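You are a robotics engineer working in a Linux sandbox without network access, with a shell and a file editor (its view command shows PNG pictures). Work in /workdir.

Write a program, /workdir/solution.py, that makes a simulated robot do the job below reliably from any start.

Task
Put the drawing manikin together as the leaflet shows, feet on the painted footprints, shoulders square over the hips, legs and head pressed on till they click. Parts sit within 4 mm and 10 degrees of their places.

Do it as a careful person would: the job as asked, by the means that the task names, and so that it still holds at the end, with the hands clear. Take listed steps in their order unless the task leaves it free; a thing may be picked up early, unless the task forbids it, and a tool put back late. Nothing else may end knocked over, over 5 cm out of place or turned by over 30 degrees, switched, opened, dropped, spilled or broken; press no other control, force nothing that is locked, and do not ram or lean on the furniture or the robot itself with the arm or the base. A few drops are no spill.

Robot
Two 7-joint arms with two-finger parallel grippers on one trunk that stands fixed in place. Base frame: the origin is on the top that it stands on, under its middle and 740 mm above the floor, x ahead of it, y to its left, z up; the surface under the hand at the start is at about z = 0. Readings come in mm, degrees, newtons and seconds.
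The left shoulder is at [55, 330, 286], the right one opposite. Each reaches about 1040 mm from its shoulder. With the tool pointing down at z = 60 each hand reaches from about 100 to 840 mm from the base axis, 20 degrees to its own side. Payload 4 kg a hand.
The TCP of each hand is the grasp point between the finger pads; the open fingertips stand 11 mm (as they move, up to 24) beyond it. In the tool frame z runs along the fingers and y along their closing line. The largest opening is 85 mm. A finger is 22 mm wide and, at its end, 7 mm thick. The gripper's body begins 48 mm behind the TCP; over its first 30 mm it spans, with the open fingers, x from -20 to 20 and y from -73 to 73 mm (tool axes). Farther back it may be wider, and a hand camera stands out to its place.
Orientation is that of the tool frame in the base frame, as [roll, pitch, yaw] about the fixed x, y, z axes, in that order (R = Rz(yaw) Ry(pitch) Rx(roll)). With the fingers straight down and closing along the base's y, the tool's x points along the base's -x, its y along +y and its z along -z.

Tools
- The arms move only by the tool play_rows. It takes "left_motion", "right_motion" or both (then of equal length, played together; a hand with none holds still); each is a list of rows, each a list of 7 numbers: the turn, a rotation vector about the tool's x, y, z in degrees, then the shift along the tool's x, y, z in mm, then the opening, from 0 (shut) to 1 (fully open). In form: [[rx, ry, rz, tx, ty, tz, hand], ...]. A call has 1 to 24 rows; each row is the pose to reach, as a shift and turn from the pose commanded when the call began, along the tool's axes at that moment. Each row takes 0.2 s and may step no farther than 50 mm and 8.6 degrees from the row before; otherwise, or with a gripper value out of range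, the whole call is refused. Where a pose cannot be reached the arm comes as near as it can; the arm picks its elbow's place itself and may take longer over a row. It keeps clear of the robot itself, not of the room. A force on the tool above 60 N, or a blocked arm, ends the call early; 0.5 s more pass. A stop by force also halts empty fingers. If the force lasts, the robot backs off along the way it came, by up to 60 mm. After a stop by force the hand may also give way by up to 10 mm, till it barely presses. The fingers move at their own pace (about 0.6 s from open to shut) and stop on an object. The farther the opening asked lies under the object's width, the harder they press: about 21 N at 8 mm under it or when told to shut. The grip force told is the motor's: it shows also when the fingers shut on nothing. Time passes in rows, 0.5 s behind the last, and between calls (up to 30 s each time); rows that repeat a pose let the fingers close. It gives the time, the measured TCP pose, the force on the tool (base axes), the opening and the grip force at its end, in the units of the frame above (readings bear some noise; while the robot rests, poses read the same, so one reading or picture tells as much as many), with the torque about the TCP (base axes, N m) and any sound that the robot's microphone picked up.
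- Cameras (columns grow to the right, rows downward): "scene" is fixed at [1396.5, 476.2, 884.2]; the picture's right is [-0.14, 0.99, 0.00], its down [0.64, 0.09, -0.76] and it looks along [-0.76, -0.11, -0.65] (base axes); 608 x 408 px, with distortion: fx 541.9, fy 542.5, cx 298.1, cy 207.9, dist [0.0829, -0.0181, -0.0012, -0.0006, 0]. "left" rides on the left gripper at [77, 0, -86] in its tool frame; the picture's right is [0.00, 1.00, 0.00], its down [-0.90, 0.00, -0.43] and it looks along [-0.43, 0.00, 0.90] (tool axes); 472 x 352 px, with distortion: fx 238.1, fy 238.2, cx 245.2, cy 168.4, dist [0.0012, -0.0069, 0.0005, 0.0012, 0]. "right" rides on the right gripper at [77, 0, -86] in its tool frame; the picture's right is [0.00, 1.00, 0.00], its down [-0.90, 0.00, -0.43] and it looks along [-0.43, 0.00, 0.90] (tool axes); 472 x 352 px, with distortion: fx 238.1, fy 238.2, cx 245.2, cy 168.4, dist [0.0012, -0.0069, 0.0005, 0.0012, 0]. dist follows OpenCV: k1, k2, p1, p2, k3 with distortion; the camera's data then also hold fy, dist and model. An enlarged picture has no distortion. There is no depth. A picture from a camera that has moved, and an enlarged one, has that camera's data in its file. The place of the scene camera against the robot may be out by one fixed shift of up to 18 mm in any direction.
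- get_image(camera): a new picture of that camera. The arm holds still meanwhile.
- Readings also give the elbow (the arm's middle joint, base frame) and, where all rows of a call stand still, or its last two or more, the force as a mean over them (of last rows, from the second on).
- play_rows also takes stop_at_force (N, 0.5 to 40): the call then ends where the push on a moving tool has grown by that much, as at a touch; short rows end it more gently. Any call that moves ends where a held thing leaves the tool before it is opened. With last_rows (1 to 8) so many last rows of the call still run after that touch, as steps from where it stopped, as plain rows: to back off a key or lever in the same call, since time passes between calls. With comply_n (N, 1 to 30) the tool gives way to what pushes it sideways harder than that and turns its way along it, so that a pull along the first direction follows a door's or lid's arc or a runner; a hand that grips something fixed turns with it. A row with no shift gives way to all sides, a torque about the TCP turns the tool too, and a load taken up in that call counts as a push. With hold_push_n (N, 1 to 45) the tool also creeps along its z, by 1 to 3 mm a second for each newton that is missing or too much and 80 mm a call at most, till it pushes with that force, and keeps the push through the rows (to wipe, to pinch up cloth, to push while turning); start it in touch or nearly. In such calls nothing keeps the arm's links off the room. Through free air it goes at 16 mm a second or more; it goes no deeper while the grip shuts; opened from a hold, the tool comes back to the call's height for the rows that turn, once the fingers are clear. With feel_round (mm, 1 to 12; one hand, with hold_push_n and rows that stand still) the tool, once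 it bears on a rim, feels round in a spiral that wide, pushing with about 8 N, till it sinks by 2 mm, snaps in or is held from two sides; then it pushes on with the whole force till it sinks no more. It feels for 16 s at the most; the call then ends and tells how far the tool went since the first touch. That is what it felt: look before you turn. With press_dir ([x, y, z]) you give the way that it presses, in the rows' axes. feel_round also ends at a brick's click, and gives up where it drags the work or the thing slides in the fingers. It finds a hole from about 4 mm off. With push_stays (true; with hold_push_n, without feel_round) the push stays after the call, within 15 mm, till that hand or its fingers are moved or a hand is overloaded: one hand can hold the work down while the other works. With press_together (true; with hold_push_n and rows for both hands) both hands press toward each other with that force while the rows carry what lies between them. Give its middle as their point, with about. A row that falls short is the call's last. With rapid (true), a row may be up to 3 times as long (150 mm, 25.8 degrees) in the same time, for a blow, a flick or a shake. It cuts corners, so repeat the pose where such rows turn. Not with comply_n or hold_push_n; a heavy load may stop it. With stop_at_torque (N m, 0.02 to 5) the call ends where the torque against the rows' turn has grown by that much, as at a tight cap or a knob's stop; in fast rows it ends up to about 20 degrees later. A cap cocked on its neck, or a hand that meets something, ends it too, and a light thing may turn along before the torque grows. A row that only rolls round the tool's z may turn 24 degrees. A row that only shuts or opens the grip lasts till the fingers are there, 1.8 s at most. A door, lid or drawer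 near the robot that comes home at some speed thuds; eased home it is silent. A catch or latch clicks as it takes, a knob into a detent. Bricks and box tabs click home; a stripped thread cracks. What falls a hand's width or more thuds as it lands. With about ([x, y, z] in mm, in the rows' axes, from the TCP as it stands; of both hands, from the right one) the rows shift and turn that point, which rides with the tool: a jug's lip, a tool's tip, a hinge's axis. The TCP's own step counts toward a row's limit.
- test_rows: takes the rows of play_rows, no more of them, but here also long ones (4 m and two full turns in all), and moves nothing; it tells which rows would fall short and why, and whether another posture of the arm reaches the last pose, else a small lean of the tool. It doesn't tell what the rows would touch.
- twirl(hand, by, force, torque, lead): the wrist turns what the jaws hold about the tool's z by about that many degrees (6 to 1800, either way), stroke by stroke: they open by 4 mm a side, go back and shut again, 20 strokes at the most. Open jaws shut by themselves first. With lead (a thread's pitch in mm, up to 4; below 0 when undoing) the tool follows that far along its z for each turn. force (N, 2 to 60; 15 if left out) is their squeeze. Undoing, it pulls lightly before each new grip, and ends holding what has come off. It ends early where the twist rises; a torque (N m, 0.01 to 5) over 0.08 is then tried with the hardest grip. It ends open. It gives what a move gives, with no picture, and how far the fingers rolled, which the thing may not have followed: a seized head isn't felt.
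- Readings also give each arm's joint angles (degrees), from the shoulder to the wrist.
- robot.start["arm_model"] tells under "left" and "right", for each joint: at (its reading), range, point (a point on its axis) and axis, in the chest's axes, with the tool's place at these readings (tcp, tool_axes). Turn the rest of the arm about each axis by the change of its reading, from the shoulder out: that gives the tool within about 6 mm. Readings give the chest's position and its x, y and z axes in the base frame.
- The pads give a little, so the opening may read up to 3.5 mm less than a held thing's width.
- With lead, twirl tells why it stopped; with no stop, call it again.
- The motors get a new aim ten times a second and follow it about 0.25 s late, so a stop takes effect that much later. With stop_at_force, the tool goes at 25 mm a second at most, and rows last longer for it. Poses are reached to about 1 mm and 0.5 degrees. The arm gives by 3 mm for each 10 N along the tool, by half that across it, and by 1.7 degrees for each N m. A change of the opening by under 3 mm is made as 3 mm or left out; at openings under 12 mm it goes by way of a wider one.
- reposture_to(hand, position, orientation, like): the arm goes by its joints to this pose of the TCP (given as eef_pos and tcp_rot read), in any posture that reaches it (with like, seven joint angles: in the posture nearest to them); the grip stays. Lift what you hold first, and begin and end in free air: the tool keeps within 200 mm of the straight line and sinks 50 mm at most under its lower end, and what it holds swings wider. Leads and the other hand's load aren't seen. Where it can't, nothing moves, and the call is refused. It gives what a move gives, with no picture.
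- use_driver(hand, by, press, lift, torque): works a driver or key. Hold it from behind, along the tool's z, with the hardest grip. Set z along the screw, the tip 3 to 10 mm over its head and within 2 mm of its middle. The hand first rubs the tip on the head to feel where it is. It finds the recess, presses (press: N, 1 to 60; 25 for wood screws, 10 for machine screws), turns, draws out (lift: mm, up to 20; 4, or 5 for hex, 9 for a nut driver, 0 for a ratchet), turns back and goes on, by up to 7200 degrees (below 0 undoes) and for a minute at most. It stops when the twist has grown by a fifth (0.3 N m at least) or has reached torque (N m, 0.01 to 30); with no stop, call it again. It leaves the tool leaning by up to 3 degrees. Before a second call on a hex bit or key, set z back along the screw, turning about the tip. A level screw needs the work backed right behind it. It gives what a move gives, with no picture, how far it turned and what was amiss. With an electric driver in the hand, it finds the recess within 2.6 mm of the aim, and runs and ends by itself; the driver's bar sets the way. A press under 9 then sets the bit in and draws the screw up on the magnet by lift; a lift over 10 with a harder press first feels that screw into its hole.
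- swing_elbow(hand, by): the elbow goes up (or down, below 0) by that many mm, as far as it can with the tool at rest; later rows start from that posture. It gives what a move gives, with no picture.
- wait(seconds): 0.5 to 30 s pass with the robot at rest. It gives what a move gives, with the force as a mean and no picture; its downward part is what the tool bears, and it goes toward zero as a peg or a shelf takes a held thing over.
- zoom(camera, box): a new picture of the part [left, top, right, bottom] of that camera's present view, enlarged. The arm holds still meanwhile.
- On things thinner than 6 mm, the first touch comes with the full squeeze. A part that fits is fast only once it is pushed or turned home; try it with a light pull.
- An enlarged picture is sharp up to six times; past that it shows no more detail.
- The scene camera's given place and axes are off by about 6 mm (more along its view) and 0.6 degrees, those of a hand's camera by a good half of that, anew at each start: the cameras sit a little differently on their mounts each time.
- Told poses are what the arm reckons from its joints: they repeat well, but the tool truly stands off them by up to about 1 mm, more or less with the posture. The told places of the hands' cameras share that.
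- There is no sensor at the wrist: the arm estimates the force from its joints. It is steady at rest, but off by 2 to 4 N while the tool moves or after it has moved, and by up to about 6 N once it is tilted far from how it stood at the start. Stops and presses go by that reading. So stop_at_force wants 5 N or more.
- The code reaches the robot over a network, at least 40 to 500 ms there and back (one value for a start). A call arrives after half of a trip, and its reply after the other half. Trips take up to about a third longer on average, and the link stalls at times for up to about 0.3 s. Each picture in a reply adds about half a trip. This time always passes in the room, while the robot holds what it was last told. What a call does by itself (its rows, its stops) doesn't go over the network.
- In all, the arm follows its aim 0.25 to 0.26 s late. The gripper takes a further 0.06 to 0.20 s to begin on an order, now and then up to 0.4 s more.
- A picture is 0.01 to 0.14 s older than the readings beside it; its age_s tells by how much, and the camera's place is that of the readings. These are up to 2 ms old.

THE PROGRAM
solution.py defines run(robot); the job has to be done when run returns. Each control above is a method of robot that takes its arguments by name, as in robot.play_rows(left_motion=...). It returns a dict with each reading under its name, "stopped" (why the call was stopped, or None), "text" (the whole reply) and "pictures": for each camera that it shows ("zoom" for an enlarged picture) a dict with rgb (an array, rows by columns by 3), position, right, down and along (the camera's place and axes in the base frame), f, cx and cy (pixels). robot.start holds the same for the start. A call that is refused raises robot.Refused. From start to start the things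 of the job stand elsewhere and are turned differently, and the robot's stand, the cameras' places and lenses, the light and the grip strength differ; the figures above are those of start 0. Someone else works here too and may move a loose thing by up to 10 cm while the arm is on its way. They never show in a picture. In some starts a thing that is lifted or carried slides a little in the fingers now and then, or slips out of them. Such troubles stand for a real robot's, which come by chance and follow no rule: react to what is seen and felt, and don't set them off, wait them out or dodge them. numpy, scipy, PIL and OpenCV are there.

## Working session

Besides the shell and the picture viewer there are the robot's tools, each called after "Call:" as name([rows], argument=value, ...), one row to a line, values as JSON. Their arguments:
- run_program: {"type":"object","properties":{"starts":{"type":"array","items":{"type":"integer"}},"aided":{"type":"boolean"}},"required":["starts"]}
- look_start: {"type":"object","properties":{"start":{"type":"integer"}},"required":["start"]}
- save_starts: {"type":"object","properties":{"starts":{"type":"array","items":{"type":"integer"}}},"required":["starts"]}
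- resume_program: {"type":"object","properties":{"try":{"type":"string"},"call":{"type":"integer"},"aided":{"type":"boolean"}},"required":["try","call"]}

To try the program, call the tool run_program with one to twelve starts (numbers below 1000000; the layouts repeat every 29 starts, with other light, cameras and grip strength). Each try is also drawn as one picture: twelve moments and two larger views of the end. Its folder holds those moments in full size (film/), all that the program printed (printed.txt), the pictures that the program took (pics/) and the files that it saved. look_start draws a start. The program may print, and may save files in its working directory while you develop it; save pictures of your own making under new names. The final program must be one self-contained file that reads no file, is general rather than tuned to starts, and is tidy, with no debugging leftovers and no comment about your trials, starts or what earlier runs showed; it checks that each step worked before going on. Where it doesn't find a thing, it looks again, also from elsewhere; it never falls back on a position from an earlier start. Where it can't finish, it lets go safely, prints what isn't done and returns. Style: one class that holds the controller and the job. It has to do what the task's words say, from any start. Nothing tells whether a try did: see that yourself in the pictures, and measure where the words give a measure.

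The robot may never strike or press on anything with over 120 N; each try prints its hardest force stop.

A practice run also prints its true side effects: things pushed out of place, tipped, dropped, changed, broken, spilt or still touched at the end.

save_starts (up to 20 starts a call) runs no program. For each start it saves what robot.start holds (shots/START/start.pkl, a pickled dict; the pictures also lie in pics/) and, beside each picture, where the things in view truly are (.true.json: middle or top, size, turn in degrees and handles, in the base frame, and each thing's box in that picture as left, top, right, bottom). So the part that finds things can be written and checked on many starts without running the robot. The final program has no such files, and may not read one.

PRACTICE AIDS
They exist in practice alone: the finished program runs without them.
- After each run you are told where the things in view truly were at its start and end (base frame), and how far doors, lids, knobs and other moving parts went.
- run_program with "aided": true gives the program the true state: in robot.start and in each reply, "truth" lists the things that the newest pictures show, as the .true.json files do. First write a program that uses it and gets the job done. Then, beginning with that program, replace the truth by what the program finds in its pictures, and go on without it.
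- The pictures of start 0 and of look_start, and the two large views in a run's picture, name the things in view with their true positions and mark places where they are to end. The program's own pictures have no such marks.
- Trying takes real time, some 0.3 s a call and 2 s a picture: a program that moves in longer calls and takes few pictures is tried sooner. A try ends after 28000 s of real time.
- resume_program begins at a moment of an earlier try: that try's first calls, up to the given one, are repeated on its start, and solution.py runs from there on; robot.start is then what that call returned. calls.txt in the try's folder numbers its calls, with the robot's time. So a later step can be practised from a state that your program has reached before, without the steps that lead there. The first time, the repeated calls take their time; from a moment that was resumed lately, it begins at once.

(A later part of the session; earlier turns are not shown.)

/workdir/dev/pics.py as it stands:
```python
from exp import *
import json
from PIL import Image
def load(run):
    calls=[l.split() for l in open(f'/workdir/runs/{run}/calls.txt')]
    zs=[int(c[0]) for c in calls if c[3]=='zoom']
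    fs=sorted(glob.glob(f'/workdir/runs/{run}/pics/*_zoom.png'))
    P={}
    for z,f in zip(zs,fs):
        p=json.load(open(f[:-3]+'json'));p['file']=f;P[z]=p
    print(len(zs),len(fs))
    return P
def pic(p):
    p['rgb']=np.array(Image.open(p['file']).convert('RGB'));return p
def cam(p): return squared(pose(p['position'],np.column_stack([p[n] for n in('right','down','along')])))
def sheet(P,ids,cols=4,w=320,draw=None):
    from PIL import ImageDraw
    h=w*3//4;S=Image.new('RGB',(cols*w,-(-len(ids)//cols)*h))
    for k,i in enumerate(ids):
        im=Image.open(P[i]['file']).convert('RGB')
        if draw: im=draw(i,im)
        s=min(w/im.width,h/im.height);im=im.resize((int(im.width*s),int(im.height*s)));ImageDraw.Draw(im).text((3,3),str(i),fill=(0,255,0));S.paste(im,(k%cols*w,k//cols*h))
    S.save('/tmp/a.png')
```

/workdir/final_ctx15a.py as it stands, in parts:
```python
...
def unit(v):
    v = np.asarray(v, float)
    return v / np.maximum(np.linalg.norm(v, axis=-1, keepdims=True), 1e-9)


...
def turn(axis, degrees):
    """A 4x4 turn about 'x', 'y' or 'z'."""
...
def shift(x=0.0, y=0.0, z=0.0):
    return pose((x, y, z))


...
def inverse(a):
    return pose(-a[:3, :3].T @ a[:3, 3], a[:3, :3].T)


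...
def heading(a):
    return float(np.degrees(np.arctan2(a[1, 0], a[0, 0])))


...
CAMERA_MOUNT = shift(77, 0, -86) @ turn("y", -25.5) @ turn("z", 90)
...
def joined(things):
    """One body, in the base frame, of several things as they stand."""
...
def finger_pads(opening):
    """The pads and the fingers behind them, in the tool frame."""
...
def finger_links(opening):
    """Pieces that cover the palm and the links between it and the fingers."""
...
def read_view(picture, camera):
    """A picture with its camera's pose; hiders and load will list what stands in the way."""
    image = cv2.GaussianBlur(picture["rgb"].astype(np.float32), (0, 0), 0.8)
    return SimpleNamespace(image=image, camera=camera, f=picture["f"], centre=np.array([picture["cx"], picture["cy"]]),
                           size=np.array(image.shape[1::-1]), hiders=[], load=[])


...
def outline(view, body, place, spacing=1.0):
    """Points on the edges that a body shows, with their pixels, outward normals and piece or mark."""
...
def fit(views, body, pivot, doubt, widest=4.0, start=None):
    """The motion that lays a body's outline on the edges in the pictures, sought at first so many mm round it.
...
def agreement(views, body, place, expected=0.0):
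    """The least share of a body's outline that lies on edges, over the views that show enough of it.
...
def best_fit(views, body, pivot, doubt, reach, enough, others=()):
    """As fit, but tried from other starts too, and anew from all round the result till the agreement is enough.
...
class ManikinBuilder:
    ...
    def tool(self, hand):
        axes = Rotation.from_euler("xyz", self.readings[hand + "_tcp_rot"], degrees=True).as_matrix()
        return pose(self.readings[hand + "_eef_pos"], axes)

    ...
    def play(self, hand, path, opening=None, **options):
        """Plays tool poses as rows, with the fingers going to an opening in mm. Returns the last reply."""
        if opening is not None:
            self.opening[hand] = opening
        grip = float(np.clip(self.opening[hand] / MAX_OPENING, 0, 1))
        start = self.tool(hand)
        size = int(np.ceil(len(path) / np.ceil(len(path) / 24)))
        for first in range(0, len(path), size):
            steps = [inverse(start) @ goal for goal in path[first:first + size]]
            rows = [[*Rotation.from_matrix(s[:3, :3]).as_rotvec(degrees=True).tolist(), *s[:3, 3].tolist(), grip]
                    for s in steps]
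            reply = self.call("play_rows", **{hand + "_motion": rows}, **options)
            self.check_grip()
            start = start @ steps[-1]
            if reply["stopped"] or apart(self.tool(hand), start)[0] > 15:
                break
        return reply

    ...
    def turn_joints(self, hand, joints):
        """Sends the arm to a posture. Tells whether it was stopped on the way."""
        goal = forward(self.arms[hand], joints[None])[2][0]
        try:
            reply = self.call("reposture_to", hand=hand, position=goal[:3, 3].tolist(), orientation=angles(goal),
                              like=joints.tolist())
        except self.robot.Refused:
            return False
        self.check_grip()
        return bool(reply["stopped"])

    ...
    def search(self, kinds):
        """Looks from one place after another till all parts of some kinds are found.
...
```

View /tmp/a.png

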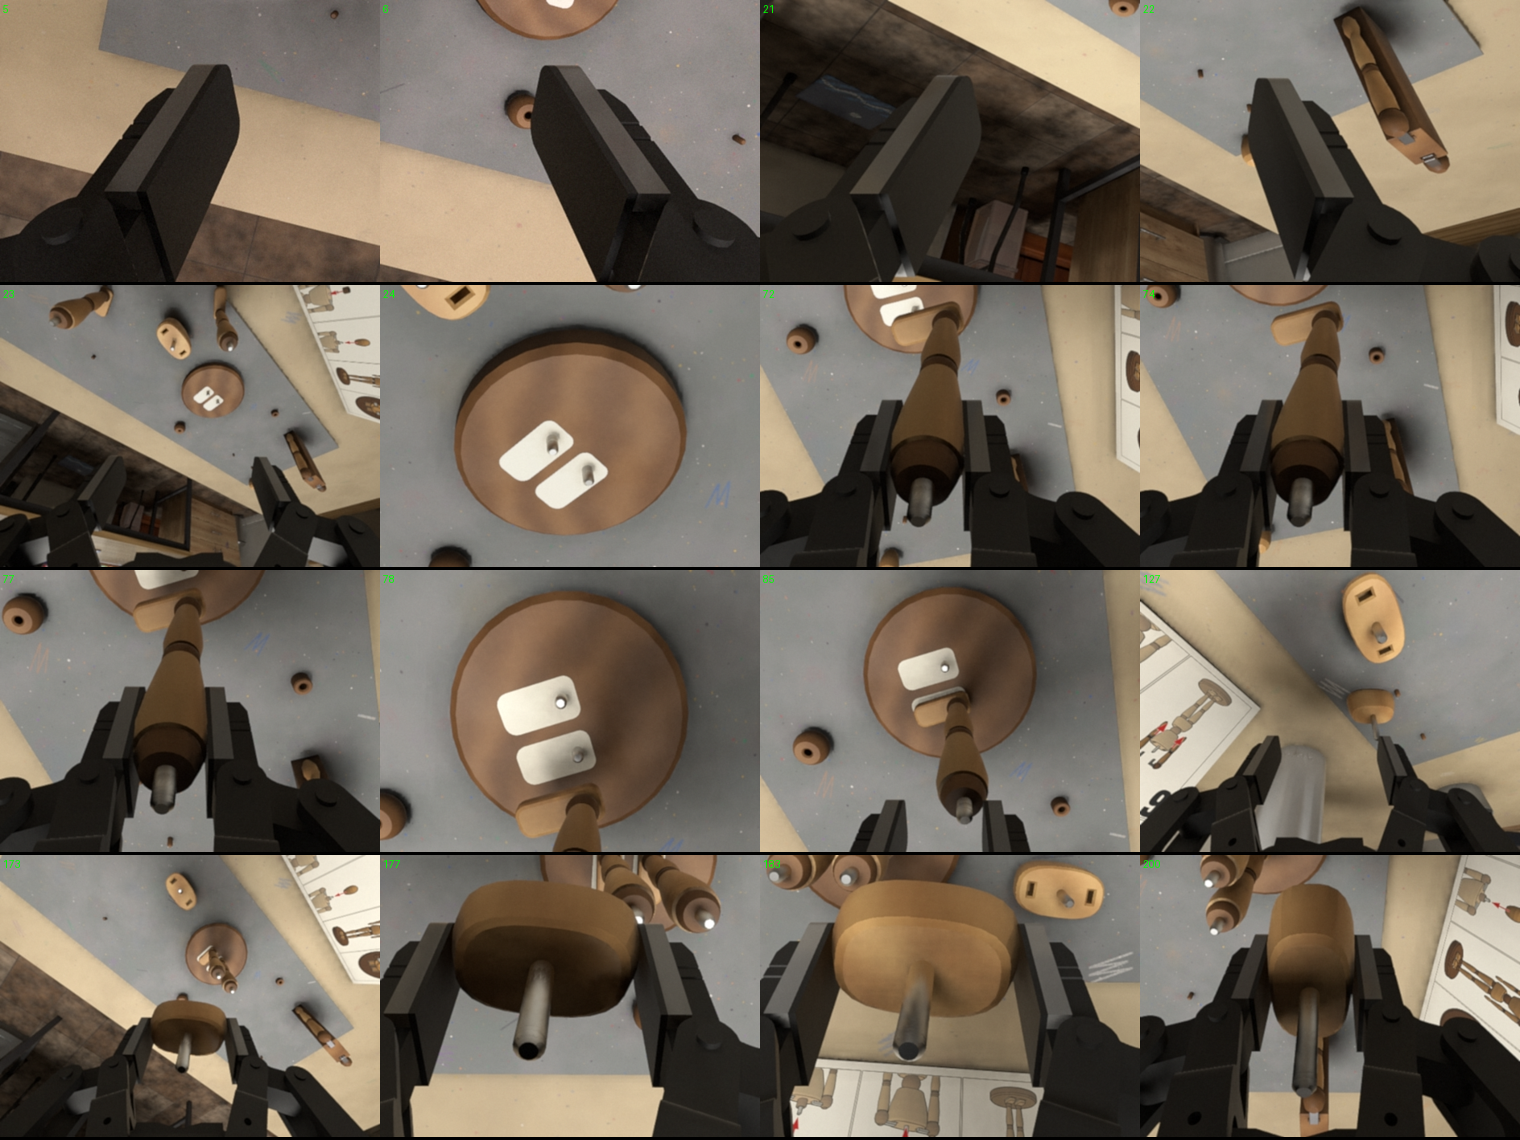

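```bash
cd /workdir/dev && cat > cal.py <<'EOF'
from pics import *
def calib(ps,width,verbose=True):
    views=[read_view(pic(p),CAMERA_MOUNT) for p in ps]
    for v in views: v.hiders=[(finger_links(width),np.eye(4),1.0)]
    pads=finger_pads(width);best=(0,None)
    for start in [shift(x, y) for x in (-4, 0, 4) for y in (-4, 0, 4)]:
        place = fit(views, pads, CAMERA_MOUNT, (4, 4, 4, 0.01, 0.01, 0.01), 5, start)
        sh=[agreement([view], pads, place) for view in views]
        if verbose: print(start[:2,3],-place[:3,3],np.round(sh,2).tolist())
        if np.mean(sh)>best[0]: best=(np.mean(sh),-place[:3,3],sh)
    return best
if __name__=='__main__':
    P=load('044_start290')
    print(calib([P[21],P[22]],85.1));print(calib([P[5],P[6]],85.1,False))
    sheet(P,[23,36,47,56,61,127,140,147,160,164,191,211],4,380)
EOF
python3 cal.py; grep -n "def finger_pads" -A22 ../src/*.py
```

```text
128 128
[-4. -4.] [ 4.9  2.9 -2.5] [0.1, 0.28]
[-4.  0.] [ 4.1  1.  -1.3] [0.37, 0.06]
[-4.  4.] [ 2.3 -4.1  2.6] [0.35, 0.11]
[ 0. -4.] [1.8 5.  1. ] [0.3, 0.28]
[0. 0.] [ 0.9 -1.3  2.3] [0.45, 0.06]
[0. 4.] [-2.3 -3.6  1.8] [0.38, 0.12]
[ 4. -4.] [-3.4  4.1 -0.7] [0.1, 0.04]
[4. 0.] [-4.3 -0.7 -1.3] [0.19, 0.1]
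[4. 4.] [-4.1 -4.9  1. ] [0.35, 0.17]
(np.float64(0.2895521040274517), array([1.8, 5. , 1. ]), [np.float64(0.29591836734693877), np.float64(0.2831858407079646)])
(np.float64(0.7931002589715132), array([-2.5, -1. ,  2.8]), [np.float64(0.8018867924528302), np.float64(0.7843137254901961)])
../src/15_shapes.py:86:def finger_pads(opening):
../src/15_shapes.py-87-    """The pads and the fingers behind them, in the tool frame."""
../src/15_shapes.py-88-    tip, pieces = fingertip(opening), []
../src/15_shapes.py-89-    face = np.vstack([rectangle(0, 11, 19, 5.4, (0, tip - 19))[:16], [(-11, tip - 38, 0), (11, tip - 38, 0)]])
../src/15_shapes.py-90-    for side in (-1, 1):
../src/15_shapes.py-91-        inner = side * (opening / 2 + 0.3)
../src/15_shapes.py-92-        pieces.append(solid("black", *(face[:, [0, 2, 1]] + (0, inner + side * y, 0) for y in (0, 6.8))))
../src/15_shapes.py-93-        pieces.append(solid("black", *(rectangle(tip - z, 6.4, half, at=(0, inner + side * (6.8 + half)))
../src/15_shapes.py-94-                                       for z, half in ((6, 2.6), (11, 3.6), (38, 3.6)))))
../src/15_shapes.py-95-    return form(pieces)
../src/15_shapes.py-96-
../src/15_shapes.py-97-
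../src/15_shapes.py-98-def finger_links(opening):
../src/15_shapes.py-99-    """Pieces that cover the palm and the links between it and the fingers."""
../src/15_shapes.py-100-    tip, pieces = fingertip(opening), [solid("black", rectangle(-50, 21, 30), rectangle(-62, 26, 36))]
../src/15_shapes.py-101-    for side in (-1, 1):
../src/15_shapes.py-102-        inner = side * opening / 2
../src/15_shapes.py-103-        pieces.append(solid("black", rectangle(tip - 38, 13.5, 5, at=(0, inner + side * 12)),
../src/15_shapes.py-104-                            rectangle(tip - 54, 19.5, 8, at=(0, inner + side * 12)),
../src/15_shapes.py-105-                            rectangle(-62, 19.5, 9, at=(0, side * 18))))
../src/15_shapes.py-106-        pieces.append(solid("black", rectangle(tip - 43, 13.5, 8, at=(0, inner + side * 15)),
../src/15_shapes.py-107-                            rectangle(-64, 13.5, 10, at=(0, side * 63))))
../src/15_shapes.py-108-    return form(pieces)Traceback (most recent call last):
  File "/workdir/dev/cal.py", line 15, in <module>
    sheet(P,[23,36,47,56,61,127,140,147,160,164,191,211],4,380)
    ~~~~~^^^^^^^^^^^^^^^^^^^^^^^^^^^^^^^^^^^^^^^^^^^^^^^^^^^^^^
  File "/workdir/dev/pics.py", line 20, in sheet
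    im=Image.open(P[i]['file']).convert('RGB')
                  ~^^^
KeyError: 140
```

View /tmp/a.png

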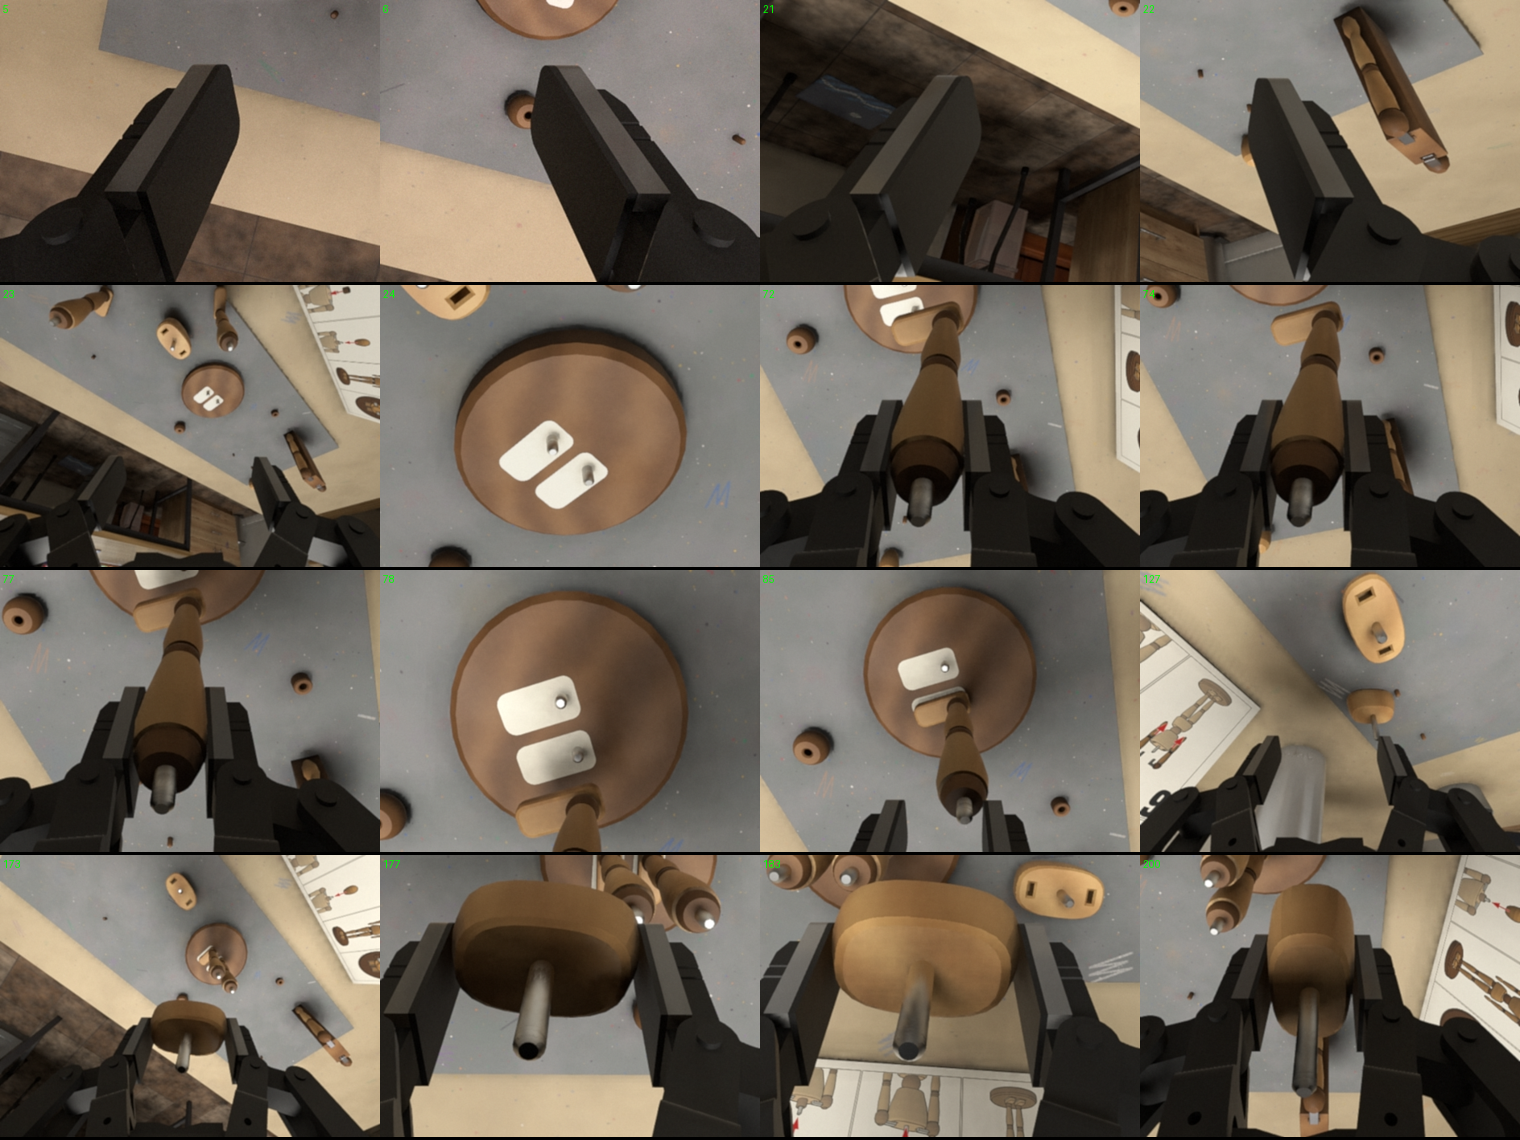

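```bash
cd /workdir/dev && cat > cal2.py <<'EOF'
from cal import *
from PIL import ImageDraw
P=load('044_start290')
width=85.1;pads=finger_pads(width)
def V(i):
    v=read_view(pic(P[i]),CAMERA_MOUNT);v.hiders=[(finger_links(width),np.eye(4),1.0)];return v
for ids in ([21,22],[22],[2],[36]):
    views=[V(i) for i in ids];res=[]
    for x in (-8,-4,0,4,8):
      for y in (-4,0,4):
        for z in (-6,0,6):
            place=fit(views,pads,CAMERA_MOUNT,(4,4,4,.01,.01,.01),4,shift(x,y,z))
            res.append((np.mean([agreement([v],pads,place) for v in views]),-place[:3,3],(x,y,z)))
    res.sort(key=lambda r:-r[0]);print(ids,[(round(float(a),2),b,c) for a,b,c in res[:5]])
    if ids==[21,22]: best=res[0][1]
def draw(i,im):
    d=ImageDraw.Draw(im)
    for pl,c in ((np.eye(4),'red'),(shift(*-best),'lime')):
        for x,y in outline(V(i),pads,pl).pixels: d.point((x,y),fill=c)
    return im
sheet(P,[21,22,2,36],2,700,draw)
EOF
OMP_NUM_THREADS=1 python3 cal2.py
```

```text
128 128
[21, 22] [(0.45, array([ 9.1,  4.7, -8.2]), (-8, -4, 6)), (0.36, array([5.8, 2.3, 4.6]), (-4, -4, -6)), (0.3, array([-1.4, -3. ,  5.7]), (0, 4, -6)), (0.3, array([ 8.9,  4.5, -3. ]), (-8, -4, 0)), (0.28, array([1.8, 5. , 0.8]), (0, -4, 0))]
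[22] [(0.68, array([ 5.3,  6.8, -2.9]), (-8, -4, 0)), (0.68, array([ 5.3,  6.8, -2.9]), (-8, -4, 6)), (0.44, array([5.4, 6.8, 3.2]), (-8, -4, -6)), (0.36, array([-5.4, -6.7, -2.7]), (8, 4, -6)), (0.36, array([-6.5, -6. , -2.2]), (8, 4, 0))]
[2] [(0.57, array([ 9. ,  4.8, -7.8]), (-8, -4, 6)), (0.42, array([2.3, 4.8, 1.3]), (-4, -4, 0)), (0.37, array([-2.8,  3. ,  5. ]), (4, -4, -6)), (0.34, array([-0.4,  4.2,  2.8]), (0, -4, -6)), (0.34, array([-0.5,  4.2,  2.7]), (0, -4, 0))]
[36] [(0.58, array([ 9.1,  4.7, -7.9]), (-8, -4, 6)), (0.36, array([ 6. ,  2.5, -3.4]), (-4, -4, 6)), (0.36, array([6. , 2.5, 4.3]), (-4, -4, -6)), (0.34, array([9. , 4.7, 0.1]), (-8, -4, -6)), (0.33, array([8.7, 0.6, 1.2]), (-8, 0, -6))]
```

View /tmp/a.png

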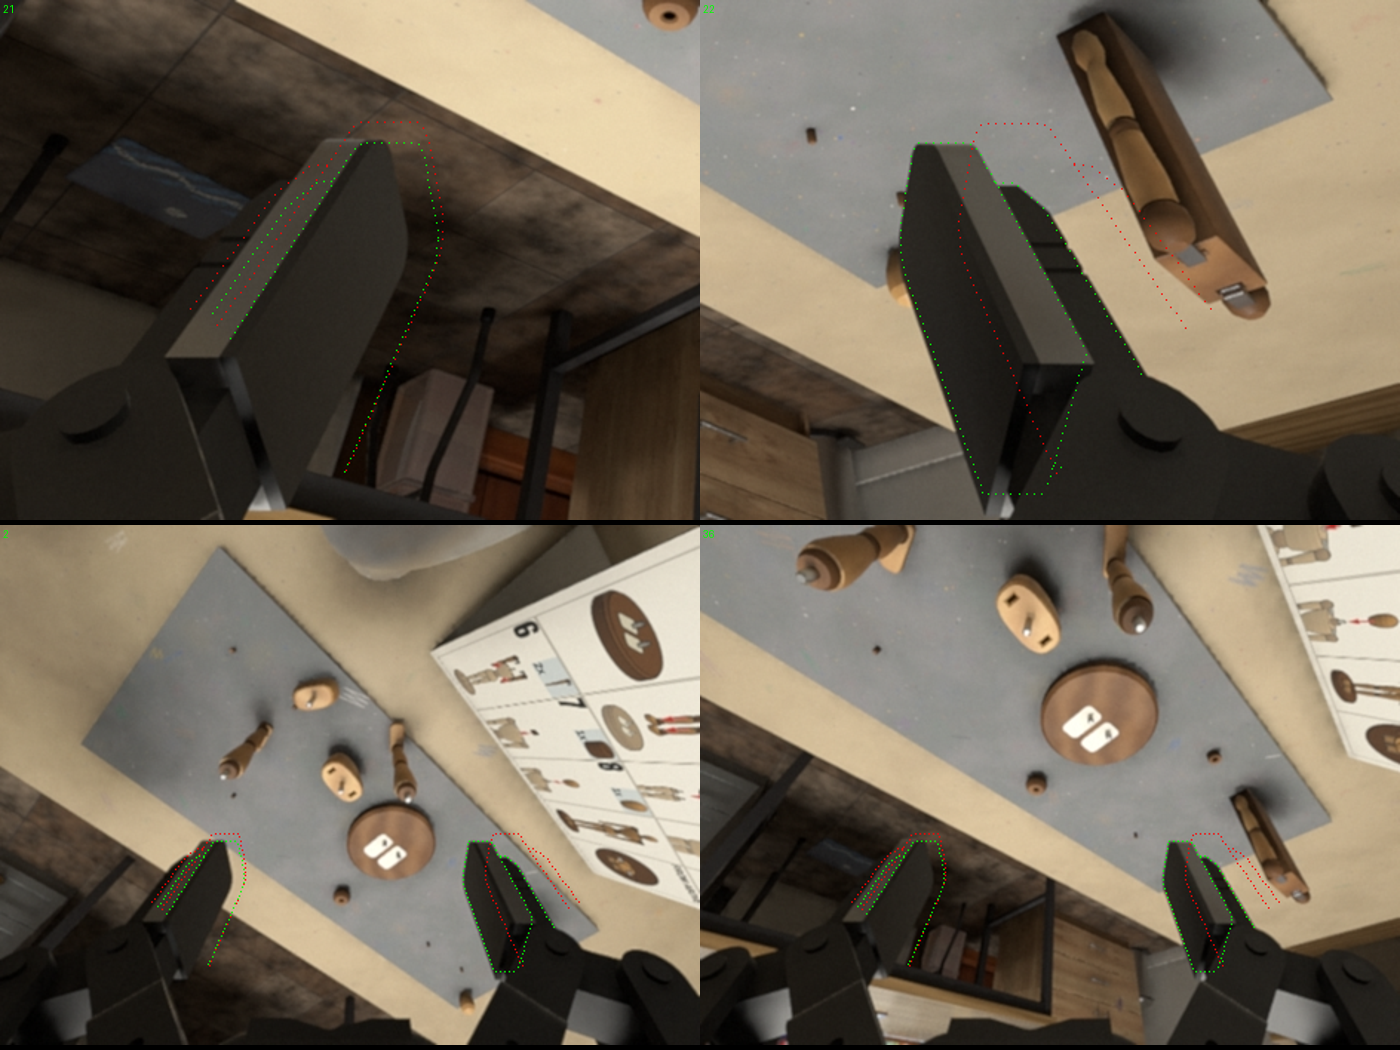

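```bash
cd /workdir/dev && cat > cal3.py <<'EOF'
from cal import *
import os
out=[]
for f in sorted(glob.glob('/workdir/runs/0[2-4]*/log.pkl')):
    try: L=pickle.load(open(f,'rb'))
    except Exception: continue
    ids=[i for i,p in enumerate(L) if p.get('tag') in('calibrate','<listcomp>') and 'mount' in p and p['cx']>400 and i+1<len(L) and L[i+1]['cx']<0 and L[i+1].get('tag')==p['tag']]
    for i in ids:
        h=L[i]['hand'];m=[p['mount'] for p in L if p['hand']==h][-1]
        out.append((f.split('/')[-2],h,L[i]['width'][h],[{k:L[j][k] for k in('rgb','f','cx','cy')} for j in(i,i+1)],(m-CAMERA_MOUNT)[:3,3]))
for run in sorted(glob.glob('/workdir/runs/04[24]_*')):
    run=os.path.basename(run);P=load(run);ks=sorted(P)
    for a,b in zip(ks,ks[1:]):
        if P[a]['cx']>400 and P[b]['cx']<0 and b==a+1 and abs(P[a]['f']-620)<25 and a<45: out.append((run,a,85.1,[pic(P[a]),pic(P[b])],np.full(3,np.nan)))
pickle.dump(out,open('/tmp/cal.pkl','wb'));print(len(out))
M=np.array([o[4] for o in out]);print(np.nanstd(M,0),np.nanmax(abs(M),0),np.nanmean(M,0))
EOF
OMP_NUM_THREADS=1 python3 cal3.py | tail -2
```

```text
134
[2.4 2.2 3.2] [5.6 5.3 7.3] [ 0.1  0.3 -1. ]
```

```bash
cd /workdir && tail -n +330 runs/044_start300/calls.txt | tr '\n' ';' | sed 's/ s / /g; s/play_rows/P/g; s/reposture_to/R/g; s/zoom/z/g' | cut -c1-4000; cat src/17_parts.py
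```

```text
330 880.1 P;331 880.3 z;332 882.0 z;333 883.7 P;334 883.9 z;335 888.6 z;336 891.2 P;337 893.7 P;338 895.3 P;339 896.9 P;340 897.1 z;341 910.5 P;342 915.1 P;343 915.3 z;344 915.7 z;345 916.2 z;346 922.9 P;347 923.1 z;348 930.1 P;349 931.4 P;350 936.2 P;351 940.9 P;352 943.7 R;353 946.8 R;354 948.5 P;355 948.7 z;356 949.2 z;357 952.5 P;358 952.7 z;359 957.6 z;360 960.1 P;361 962.0 P;362 979.3 P;363 980.9 P;364 982.4 P;365 982.6 z;366 990.0 P;367 991.5 P;368 991.7 z;369 997.4 P;370 997.6 z;371 1010.8 P;372 1013.5 R;373 1016.1 R;374 1017.8 P;375 1023.0 P;376 1024.0 R;377 1025.7 P;378 1030.9 P;379 1031.9 R;380 1033.6 P;381 1038.8 P;382 1039.8 R;383 1041.5 P;384 1057.4 P;385 1060.2 R;386 1062.8 R;387 1065.2 R;388 1067.2 R;389 1068.9 R;390 1070.7 P;391 1070.9 z;392 1071.3 z;393 1071.8 z;394 1077.0 P;395 1077.2 z;396 1081.6 P;397 1082.9 P;398 1087.6 P;399 1090.5 P;400 1090.8 z;401 1092.5 z;402 1095.0 P;403 1095.2 z;404 1096.7 z;405 1101.8 P;406 1102.0 z;407 1103.4 z;408 1108.2 P;409 1110.6 P;410 1111.9 P;411 1113.5 P;412 1113.7 z;413 1116.1 P;414 1117.4 P;415 1117.6 z;416 1122.0 P;417 1123.8 P;418 1125.2 P;419 1126.3 P;420 1127.8 P;421 1128.1 z;422 1131.0 P;423 1132.5 P;424 1132.8 z;425 1135.6 P;426 1135.8 z;427 1138.5 P;428 1138.8 z;429 1148.8 P;430 1149.1 z;431 1149.5 z;432 1150.0 z;433 1153.1 P;434 1153.3 z;435 1157.5 P;436 1158.8 P;437 1163.5 P;438 1167.3 P;439 1167.5 z;440 1168.3 z;441 1171.0 P;442 1171.2 z;443 1172.0 z;444 1176.4 P;445 1179.9 P;446 1181.5 P;447 1183.1 P;448 1183.3 z;449 1199.2 R;450 1201.5 R;451 1203.9 R;452 1206.5 R;453 1209.2 R;454 1212.2 R;455 1214.7 R;456 1216.5 P;457 1217.8 P;458 1218.0 z;459 1218.4 z;460 1218.9 z;461 1222.4 P;462 1222.6 z;463 1226.7 P;464 1228.0 P;465 1232.8 P;466 1237.0 P;467 1237.2 z;468 1238.0 z;469 1239.7 P;470 1240.0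 z;471 1240.4 z;472 1245.2 P;473 1247.6 P;474 1249.3 P;475 1250.9 P;476 1252.4 P;477 1252.6 z;478 1256.9 P;


# ---------------------------------------------------------------- parts

def part(seats, rests_on, entry, sites, spins=1, flips=False, clicks=False, drops=(0,), outward=0):
    """How a part joins the figure.

    seats: its poses on the plinth; rests_on: the parts that show where that is; entry: how far it slides on;
    sites: where to grip it, as x, z and the widths across y and x; spins and flips: how it may be turned;
    drops: how far above its seat it may be left to slide down its peg;
    outward: how far along its x the fingers are best set off, to have room beside the figure."""
    return SimpleNamespace(seats=seats, rests_on=rests_on, entry=entry, sites=sites, spins=spins, flips=flips,
                           clicks=clicks, drops=drops, outward=outward)


PARTS = {
    "leg": part([shift(x, 0, 20) for x in (-14, 14)], ["plinth"], 12, [(0, 110, 22.7, 22.7), (0, 48, 17.5, 17.5)],
                clicks=True),
    "hips": part([shift(z=148.3)], ["leg"], 10.7, [(0, 10, 32, 53.6), (0, 19, 30.5, 52)], spins=2),
    "ball": part([shift(z=178.4)], ["hips"], 32, [(0, 10, 27.5, 27.5)], spins=12, flips=True, drops=(0, 6)),
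    "chest": part([shift(z=198.4)], ["hips", "ball"], 12, [(0, 40, 33.8, 56.6)], spins=2),
    "arm": part([turn("z", a) @ shift(19.1, 0, 249.4) for a in (0, 180)], ["chest"], 10,
                [(20.5, -4, 18.8, 18.8), (20.5, -26, 16, 16), (20.5, -62, 13, 13)], outward=4),
    "neck": part([shift(z=249.4)], ["chest"], 22.3, [(0, 6, 15, 15)], spins=12, flips=True, drops=(0, 4, 8)),
    "head": part([shift(z=261.4)], ["chest", "neck"], 10.3, [(0, 19, 27, 27)], spins=12, clicks=True),
}
LIMBS = ("leg", "arm")
ORDER = [kind for kind in PARTS for _ in PARTS[kind].seats]
RACK_SLOTS = [RACK_ON_BOARD @ turn("z", a) @ shift(19.1, 0, 125.3) @ turn("y", 3) for a in (0, 180)]
STATIONS = np.array([(0, -20, 10), (230, -20, 10), (-230, -20, 10), (120, -150, 10), (-120, -150, 10), (120, 90, 10),
                     (-120, 90, 10), (400, -120, 10), (-400, -120, 10), (380, 120, 10), (-380, 120, 10)], float)


@cache
def symmetries(kind):
    """The poses in which a part fills the same room as it does unmoved."""
    spins = [turn("z", 360 * i / PARTS[kind].spins) for i in range(PARTS[kind].spins)]
    flip = shift(z=SHAPES[kind].points[:, 2].max()) @ turn("x", 180)
    return spins + [spin @ flip for spin in spins if PARTS[kind].flips]


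def tilt(poses):
    """How far tools are from pointing straight down."""
    return np.degrees(np.arccos(np.clip(-poses[..., 2, 2], -1, 1)))


def is_upright(kind, place):
    """Whether a part stands as it does in the figure."""
    return place[2, 2] > 0.98 or (PARTS[kind].flips and place[2, 2] < -0.98)


def is_hanging(thing):
    """Whether a loose thing is an arm on the rack."""
    return thing.kind == "arm" and thing.place[2, 3] > 100


def grips_at(thing, sites, firm):
    """Grips at some sites, each with its width and drawback: tool poses in a part's frame, more or less deep and off centre."""
    return [SimpleNamespace(tool=site @ shift(off, 0, depth - fingertip(width)), width=width, site=site, firm=firm,
                            drawback=drawback + 120 / depth + 8 * abs(off - PARTS[thing.kind].outward * site[0, 0]))
            for site, width, drawback in sites if tilt(thing.place @ site) < 62 and abs(thing.place[2] @ site[:, 1]) < 0.45
            for depth in (2.5, 4.5, 6, 8, 11, 15) for off in (0, -4, 4, -7, 7)]


def grips_of(thing):
    """Ways to grip a part firmly as it rests."""
    up, sites = thing.place[2, :3], []
    spins = np.arange(0, 360, 15) + (np.degrees(np.arctan2(up[1], up[0])) if np.hypot(*up[:2]) > 0.2 else 0)
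    for rank, (x, z, across_y, across_x) in enumerate(PARTS[thing.kind].sites):
        for spin in spins if across_y == across_x else (0, 90, 180, 270):
            width = across_x if spin % 180 == 90 else across_y
            sites += [(shift(x, 0, z) @ turn("z", spin) @ turn("y", lean) @ turn("x", 180), width, 25 * rank + width - across_y)
                      for lean in range(-165, 181, 15)]
    return grips_at(thing, sites, True)


def pinches_of(thing):
    """Ways to take a small part by two outermost points that about face each other, if only to move it."""
    points, sites = apply(thing.place, SHAPES[thing.kind].points), []
    along = heading(thing.place if abs(thing.place[2, 2]) > 0.9 else thing.place @ turn("y", 90))
    for frame in [turn("z", along + yaw) for yaw in range(0, 360, 15) if thing.kind not in LIMBS]:
        across = points @ frame[:3, 1]
        low, high = (points[np.abs(across - end) < 1.5].mean(0) for end in (across.min(), across.max()))
        width, skew = round(np.ptp(across)), angle_between(high - low, frame[:3, 1])
        if width < MAX_OPENING - PICK_PLAY and skew < 24:
            middle = inverse(thing.place) @ pose((low + high) / 2) @ frame
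            sites += [(middle @ turn("y", lean) @ turn("x", 180), width, 3 * skew + 4 * width) for lean in range(-60, 61, 15)]
    return grips_at(thing, sites, False)


def room_blocks(workplace, headroom):
    """The table, and the wall with its shelf, brackets and peg rail, round the place where the board belongs.

    headroom: the radius of the room that is left free above each peg."""
    boxes = [((-2000, -2000, -500), (2000, 2000, 0)), ((-2000, 531, 0), (2000, 1500, 2000)),
             ((-2000, 290, 737), (2000, 1500, 2000)), ((-520, 516, 410), (120, 1500, 495))]
    boxes += [((x - 60, 390, 590), (x + 60, 1500, 800)) for x in (-620, 620)]
    pegs = [rod(*apply(workplace, [(x, 530, z), (x, 447, z + 14)]), radius)
            for x in (-400, -200, 0) for z, radius in ((450, 13), (500, headroom))]
    return [block(workplace @ pose(np.add(low, high) / 2), np.subtract(high, low) / 2) for low, high in boxes] + pegs
```

```bash
cd /workdir/dev && python3 -c "
from pics import *
P=load('044_start300');sheet(P,[340,347,355,356,358,359,365,368,370,395,400,401,403,404,406,407,412,415,421,424,426,428,440,443,448],5,310)
"
```

```text
194 194
```

View /tmp/a.png

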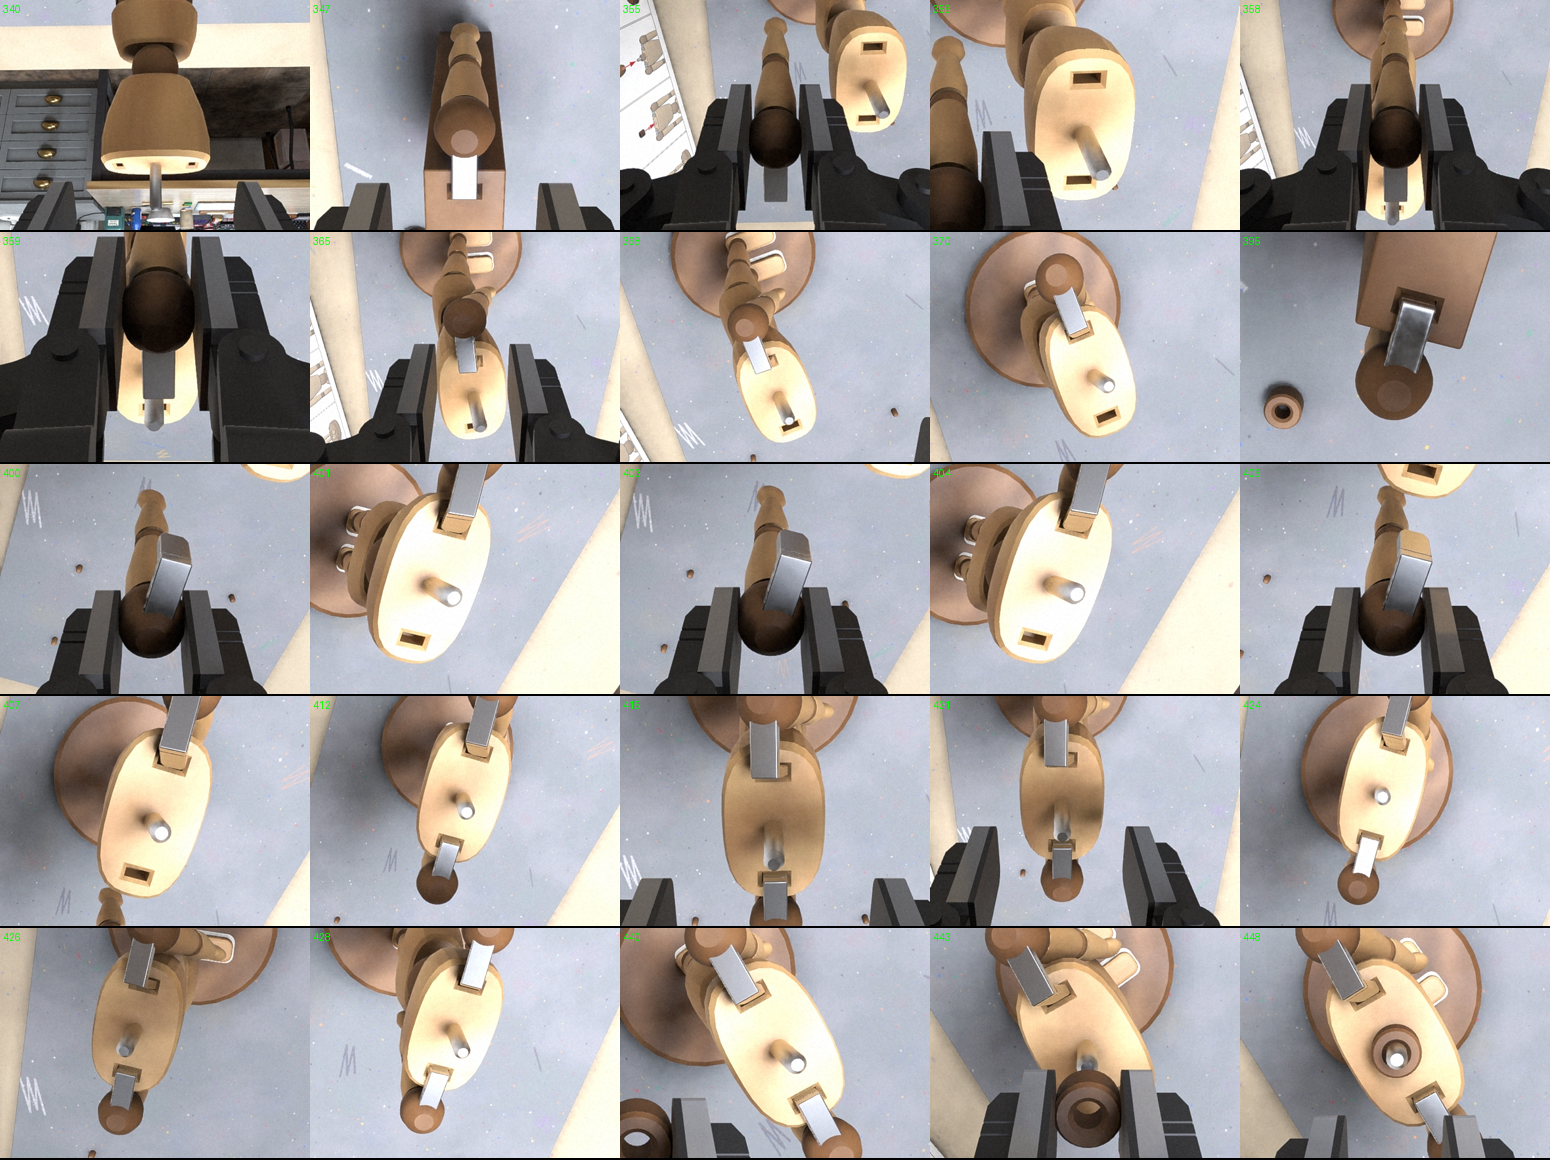

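```bash
cd /workdir && python3 - <<'EOF'
import glob,re,collections
C=collections.Counter();N=collections.Counter()
for f in sorted(glob.glob('runs/03[1-9]*/detail.txt')+glob.glob('runs/04*/detail.txt')):
    L=open(f).read().splitlines();kind=None
    for i,l in enumerate(L):
        m=re.match(r'===== grip (\w+)',l)
        if m: kind=m.group(1)
        if "{'stop_at_force': 8}" in l: N[kind]+=1
        if 'feel_round' in l:
            C[kind]+=1
            z=lambda s:re.search(r'\[\s*([-\d. ]+)\] q',s).group(1).split()
            print(f[5:-11],kind,z(L[i-1]) if ' q [' in L[i-1] else '',z(l),l[l.find("['"):][:150] if "['" in l else l[l.find('["'):][:150])
print(N,C)
EOF
grep -h "fit inspect.*'arm'" runs/03[1-9]*/detail.txt runs/04*/detail.txt | awk '{print $NF}' | sort | uniq -c | tr '\n' ' '
```

```text
032_start178 ball ['357.9', '-278.3', '237.5'] ['356.2', '-277.', '214.7'] ['the right tool went since the first touch: [-2.7, 0.6, -22.2]', 'stopped in row 2 (right hand): it sank and bears again, or is held from two sides; 
032_start179 arm ['405.3', '-325.4', '268.3'] ['407.2', '-322.7', '263.3'] ['the right tool went since the first touch: [2.0, 2.2, -4.4]']
032_start183 ball ['428.6', '-348.6', '234.3'] ['428.9', '-347.8', '211.9'] ['the right tool went since the first touch: [0.0, 0.1, -22.2]', 'stopped in row 2 (right hand): it sank and bears again, or is held from two sides; t
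032_start183 arm ['458.7', '-375.9', '280.5'] ['462.9', '-382.4', '262.5'] ['the right tool went since the first touch: [4.8, -5.9, -9.7]']
033_start196 arm ['456.2', '373.1', '272.4'] ['458.', '377.4', '258.3'] ['the left tool went since the first touch: [0.3, 3.7, -1.5]']
035_start2 arm ['401.7', '322.5', '270.4'] ['405.', '323.3', '267.4'] ['the left tool went since the first touch: [3.8, 0.4, -2.3]']
035_start5 arm ['394.5', '-324.3', '279.'] ['387.8', '-323.', '263.6'] ['the right tool went since the first touch: [-6.7, 2.0, -5.9]', 'stopped in row 2 (right hand): it sank and bears again, or is held from two sides; t
037_start221 arm ['402.7', '-320.5', '281.9'] ['399.1', '-318.4', '268.1'] ['the right tool went since the first touch: [-2.9, 2.5, -4.9]', 'stopped in row 2 (right hand): it sank and bears again, or is held from two sides; t
038_start1 head ['361.2', '-265.3', '301.5'] ['360.8', '-265.2', '301.5'] ['the right tool went since the first touch: [-0.6, 0.2, -0.1]']
038_start1 head ['356.2', '-293.1', '301.4'] ['354.8', '-294.1', '301.7'] ['the right tool went since the first touch: [-1.5, -0.9, 0.2]', 'the right upper arm leant on something, up to 71 N', 'hardest press of base, trunk o
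038_start9 ball ['429.1', '-348.1', '226.1'] ['429.6', '-347.9', '212.6'] ['the right tool went since the first touch: [-0.1, 0.4, -12.6]', 'stopped in row 2 (right hand): it sank and bears again, or is held from two sides; 
041_start242 arm ['399.8', '-318.4', '271.7'] ['397.3', '-314.', '258.1'] ['the right tool went since the first touch: [-2.2, 3.8, -5.3]', 'stopped in row 2 (right hand): it sank and bears again, or is held from two sides; t
Counter({'leg': 88, 'arm': 87, 'hips': 43, 'ball': 43, 'chest': 43, 'head': 42, 'neck': 41}) Counter({'arm': 7, 'ball': 3, 'head': 2})
      1 0.01       2 0.02       1 0.03       3 0.04       1 0.05       2 0.06       3 0.07       3 0.08       5 0.09       8 0.1       3 0.11       3 0.12       3 0.13       2 0.14       2 0.15       1 0.16       1 0.17       1 0.18       1 0.2       1 0.23       1 0.24       2 0.25       2 0.26       1 0.27       1 0.3       2 0.32       1 0.34       1 0.36       2 0.37       1 0.39       1 0.41       1 0.42       3 0.45       1 0.48       2 0.49       2 0.5       3 0.51       2 0.52       2 0.53       1 0.54       6 0.55       8 0.56       5 0.57       7 0.58       6 0.59       5 0.6       6 0.61       4 0.62       2 0.63       2 0.64       2 0.65       4 0.66       2 0.67       2 0.7       1 0.71       1 0.74       1 0.8       1 0.83       2 0.84       2 0.86       1 0.88       4 0.89       1 0.9       1 0.91       2 0.92       2 0.93       3 0.94       5 0.95       3 0.96       4 0.97       1 0.98       1 0.99 
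```

```bash
cd /workdir/dev && cat > arm300.py <<'EOF'
from cal import *
from PIL import ImageDraw
P=load('044_start300');ks=sorted(P)
cs=[a for a,b in zip(ks,ks[1:]) if P[a]['cx']>400 and P[b]['cx']<0 and b==a+1 and a<45]
off=calib([P[cs[-1]],P[cs[-1]+1]],85.1,False);print(cs,off)
D=inverse(CAMERA_MOUNT)@shift(*off[1])@CAMERA_MOUNT
def V(i,w=26):
    c=cam(P[i]);tool=c@inverse(CAMERA_MOUNT);v=read_view(pic(P[i]),c@D);v.hiders=[(s(w),tool,1.5) for s in(finger_pads,finger_links)];v.tool=tool;return v
chest0=shift(428,-350,208.4)@turn('z',138)
def chest_in(ids,w=26):
    b=joined([SimpleNamespace(kind='chest',place=chest0)])
    m,s=best_fit([V(i,w) for i in ids],b,chest0,(4,4,.7,.3,.3,4),4,0.8);return m@chest0,s
if __name__=='__main__':
  for ids,w in (([340],60),([356],18),([365],26),([368],85),([370],85),([401],18),([412],26),([424],85)):
    c,s=chest_in(ids,w);print(ids,c[:3,3],round(heading(c),1),round(s,2),'view angle',np.degrees(np.arccos(unit(V(ids[0]).camera[:3,3]-c[:3,3]-(0,0,50))[2])).round())
  for i in (355,358,365): print(i,V(i).tool[:3,3],heading(V(i).tool))
EOF
OMP_NUM_THREADS=1 python3 arm300.py
```

```text
194 194
[5, 14, 21] (np.float64(0.7326923076923078), array([ 1.5,  0.6, -5.9]), [np.float64(0.75), np.float64(0.7153846153846154)])
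[340] [ 428.9 -347.5  209. ] 137.2 0.52 view angle 73.0
[356] [ 429.7 -347.   208.3] 135.9 0.85 view angle 33.0
[365] [ 431.1 -344.   208.4] 140.1 0.44 view angle 39.0
[368] [ 430.3 -343.6  208.4] 137.4 0.51 view angle 33.0
[370] [ 430.3 -343.1  208.2] 140.3 0.59 view angle 16.0
[401] [ 424.4 -352.4  208.3] 142.6 0.73 view angle 18.0
[412] [ 424.6 -352.4  208.1] 141.9 0.75 view angle 12.0
[424] [ 424.3 -353.2  208.4] 134.9 0.74 view angle 3.0
355 [ 390.2 -369.   316.6] 133.88744587625638
358 [ 390.4 -308.2  301.6] 136.20973752857347
365 [ 398.9 -313.7  319.1] 137.11043941830465
```

```bash
cd /workdir/dev && cat > arm300b.py <<'EOF'
from arm300 import *
pl0=shift(429,-348,10)@turn('z',135)
for i in (343,355,358,365,368,370,391,401,403,404,407,412,424,430):
    v=V(i);b=joined([SimpleNamespace(kind='plinth',place=pl0)])
    res=[best_fit([v],b,pl0,(6,6,.1,.05,.05,5),6,0.8,[shift(-5,-5,0),shift(2,4,0)])]
    m,s=res[0];c=m@pl0;print(i,c[:2,3],round(heading(c),1),round(s,2),'tool',v.tool[:3,3],v.tool[:3,2].round(2).tolist())
sheet(P,[343,370,391,430],2,600)
EOF
OMP_NUM_THREADS=1 python3 arm300b.py; ls ../runs/044_start300/film
```

```text
194 194
[5, 14, 21] (np.float64(0.7326923076923078), array([ 1.5,  0.6, -5.9]), [np.float64(0.75), np.float64(0.7153846153846154)])
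343 [ 430.5 -349.2] 135.9 0.68 tool [ 200.2 -234.1  226.2] [0.03, -0.03, -1.0]
355 [ 429.6 -348. ] 134.9 0.55 tool [ 390.2 -369.   316.6] [-0.0, 0.01, -1.0]
358 [ 429.2 -348.8] 134.7 0.62 tool [ 390.4 -308.2  301.6] [0.01, 0.0, -1.0]
365 [ 423.7 -352.7] 140.6 0.61 tool [ 398.9 -313.7  319.1] [0.01, -0.0, -1.0]
368 [ 422.9 -353. ] 140.9 0.68 tool [ 373.1 -296.4  401.2] [-0.0, -0.0, -1.0]
370 [ 423.5 -352.7] 143.1 0.53 tool [ 411.6 -377.2  400.9] [0.0, -0.0, -1.0]
391 [ 426.2 -355.1] 135.1 0.64 tool [ 230.4 -277.3  232.1] [-0.03, 0.04, -1.0]
401 [ 424.4 -354. ] 141.2 0.39 tool [ 453.7 -417.1  325.4] [-0.0, -0.01, -1.0]
403 [ 429. -348.] 135.0 0.0 tool [ 456.7 -418.   322.5] [-0.02, 0.02, -1.0]
404 [ 424.3 -353.9] 141.3 0.4 tool [ 456.7 -418.   322.4] [-0.02, 0.02, -1.0]
407 [ 424.7 -353.7] 135.7 0.33 tool [ 469.4 -386.1  306.8] [-0.02, 0.01, -1.0]
412 [ 424.4 -354. ] 135.0 0.35 tool [ 461.7 -378.8  325. ] [-0.02, 0.01, -1.0]
424 [ 424.2 -354.4] 135.8 0.46 tool [ 478.6 -389.1  401.4] [0.0, -0.01, -1.0]
430 [ 426.4 -353.9] 135.3 1.0 tool [ 292.8 -317.2  120.9] [-0.21, 0.14, -0.97]
00_0s.png
01_59s.png
02_90s.png
03_133s.png
04_204s.png
05_303s.png
06_380s.png
07_545s.png
08_758s.png
09_990s.png
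10_1113s.png
11_1257s.png
```

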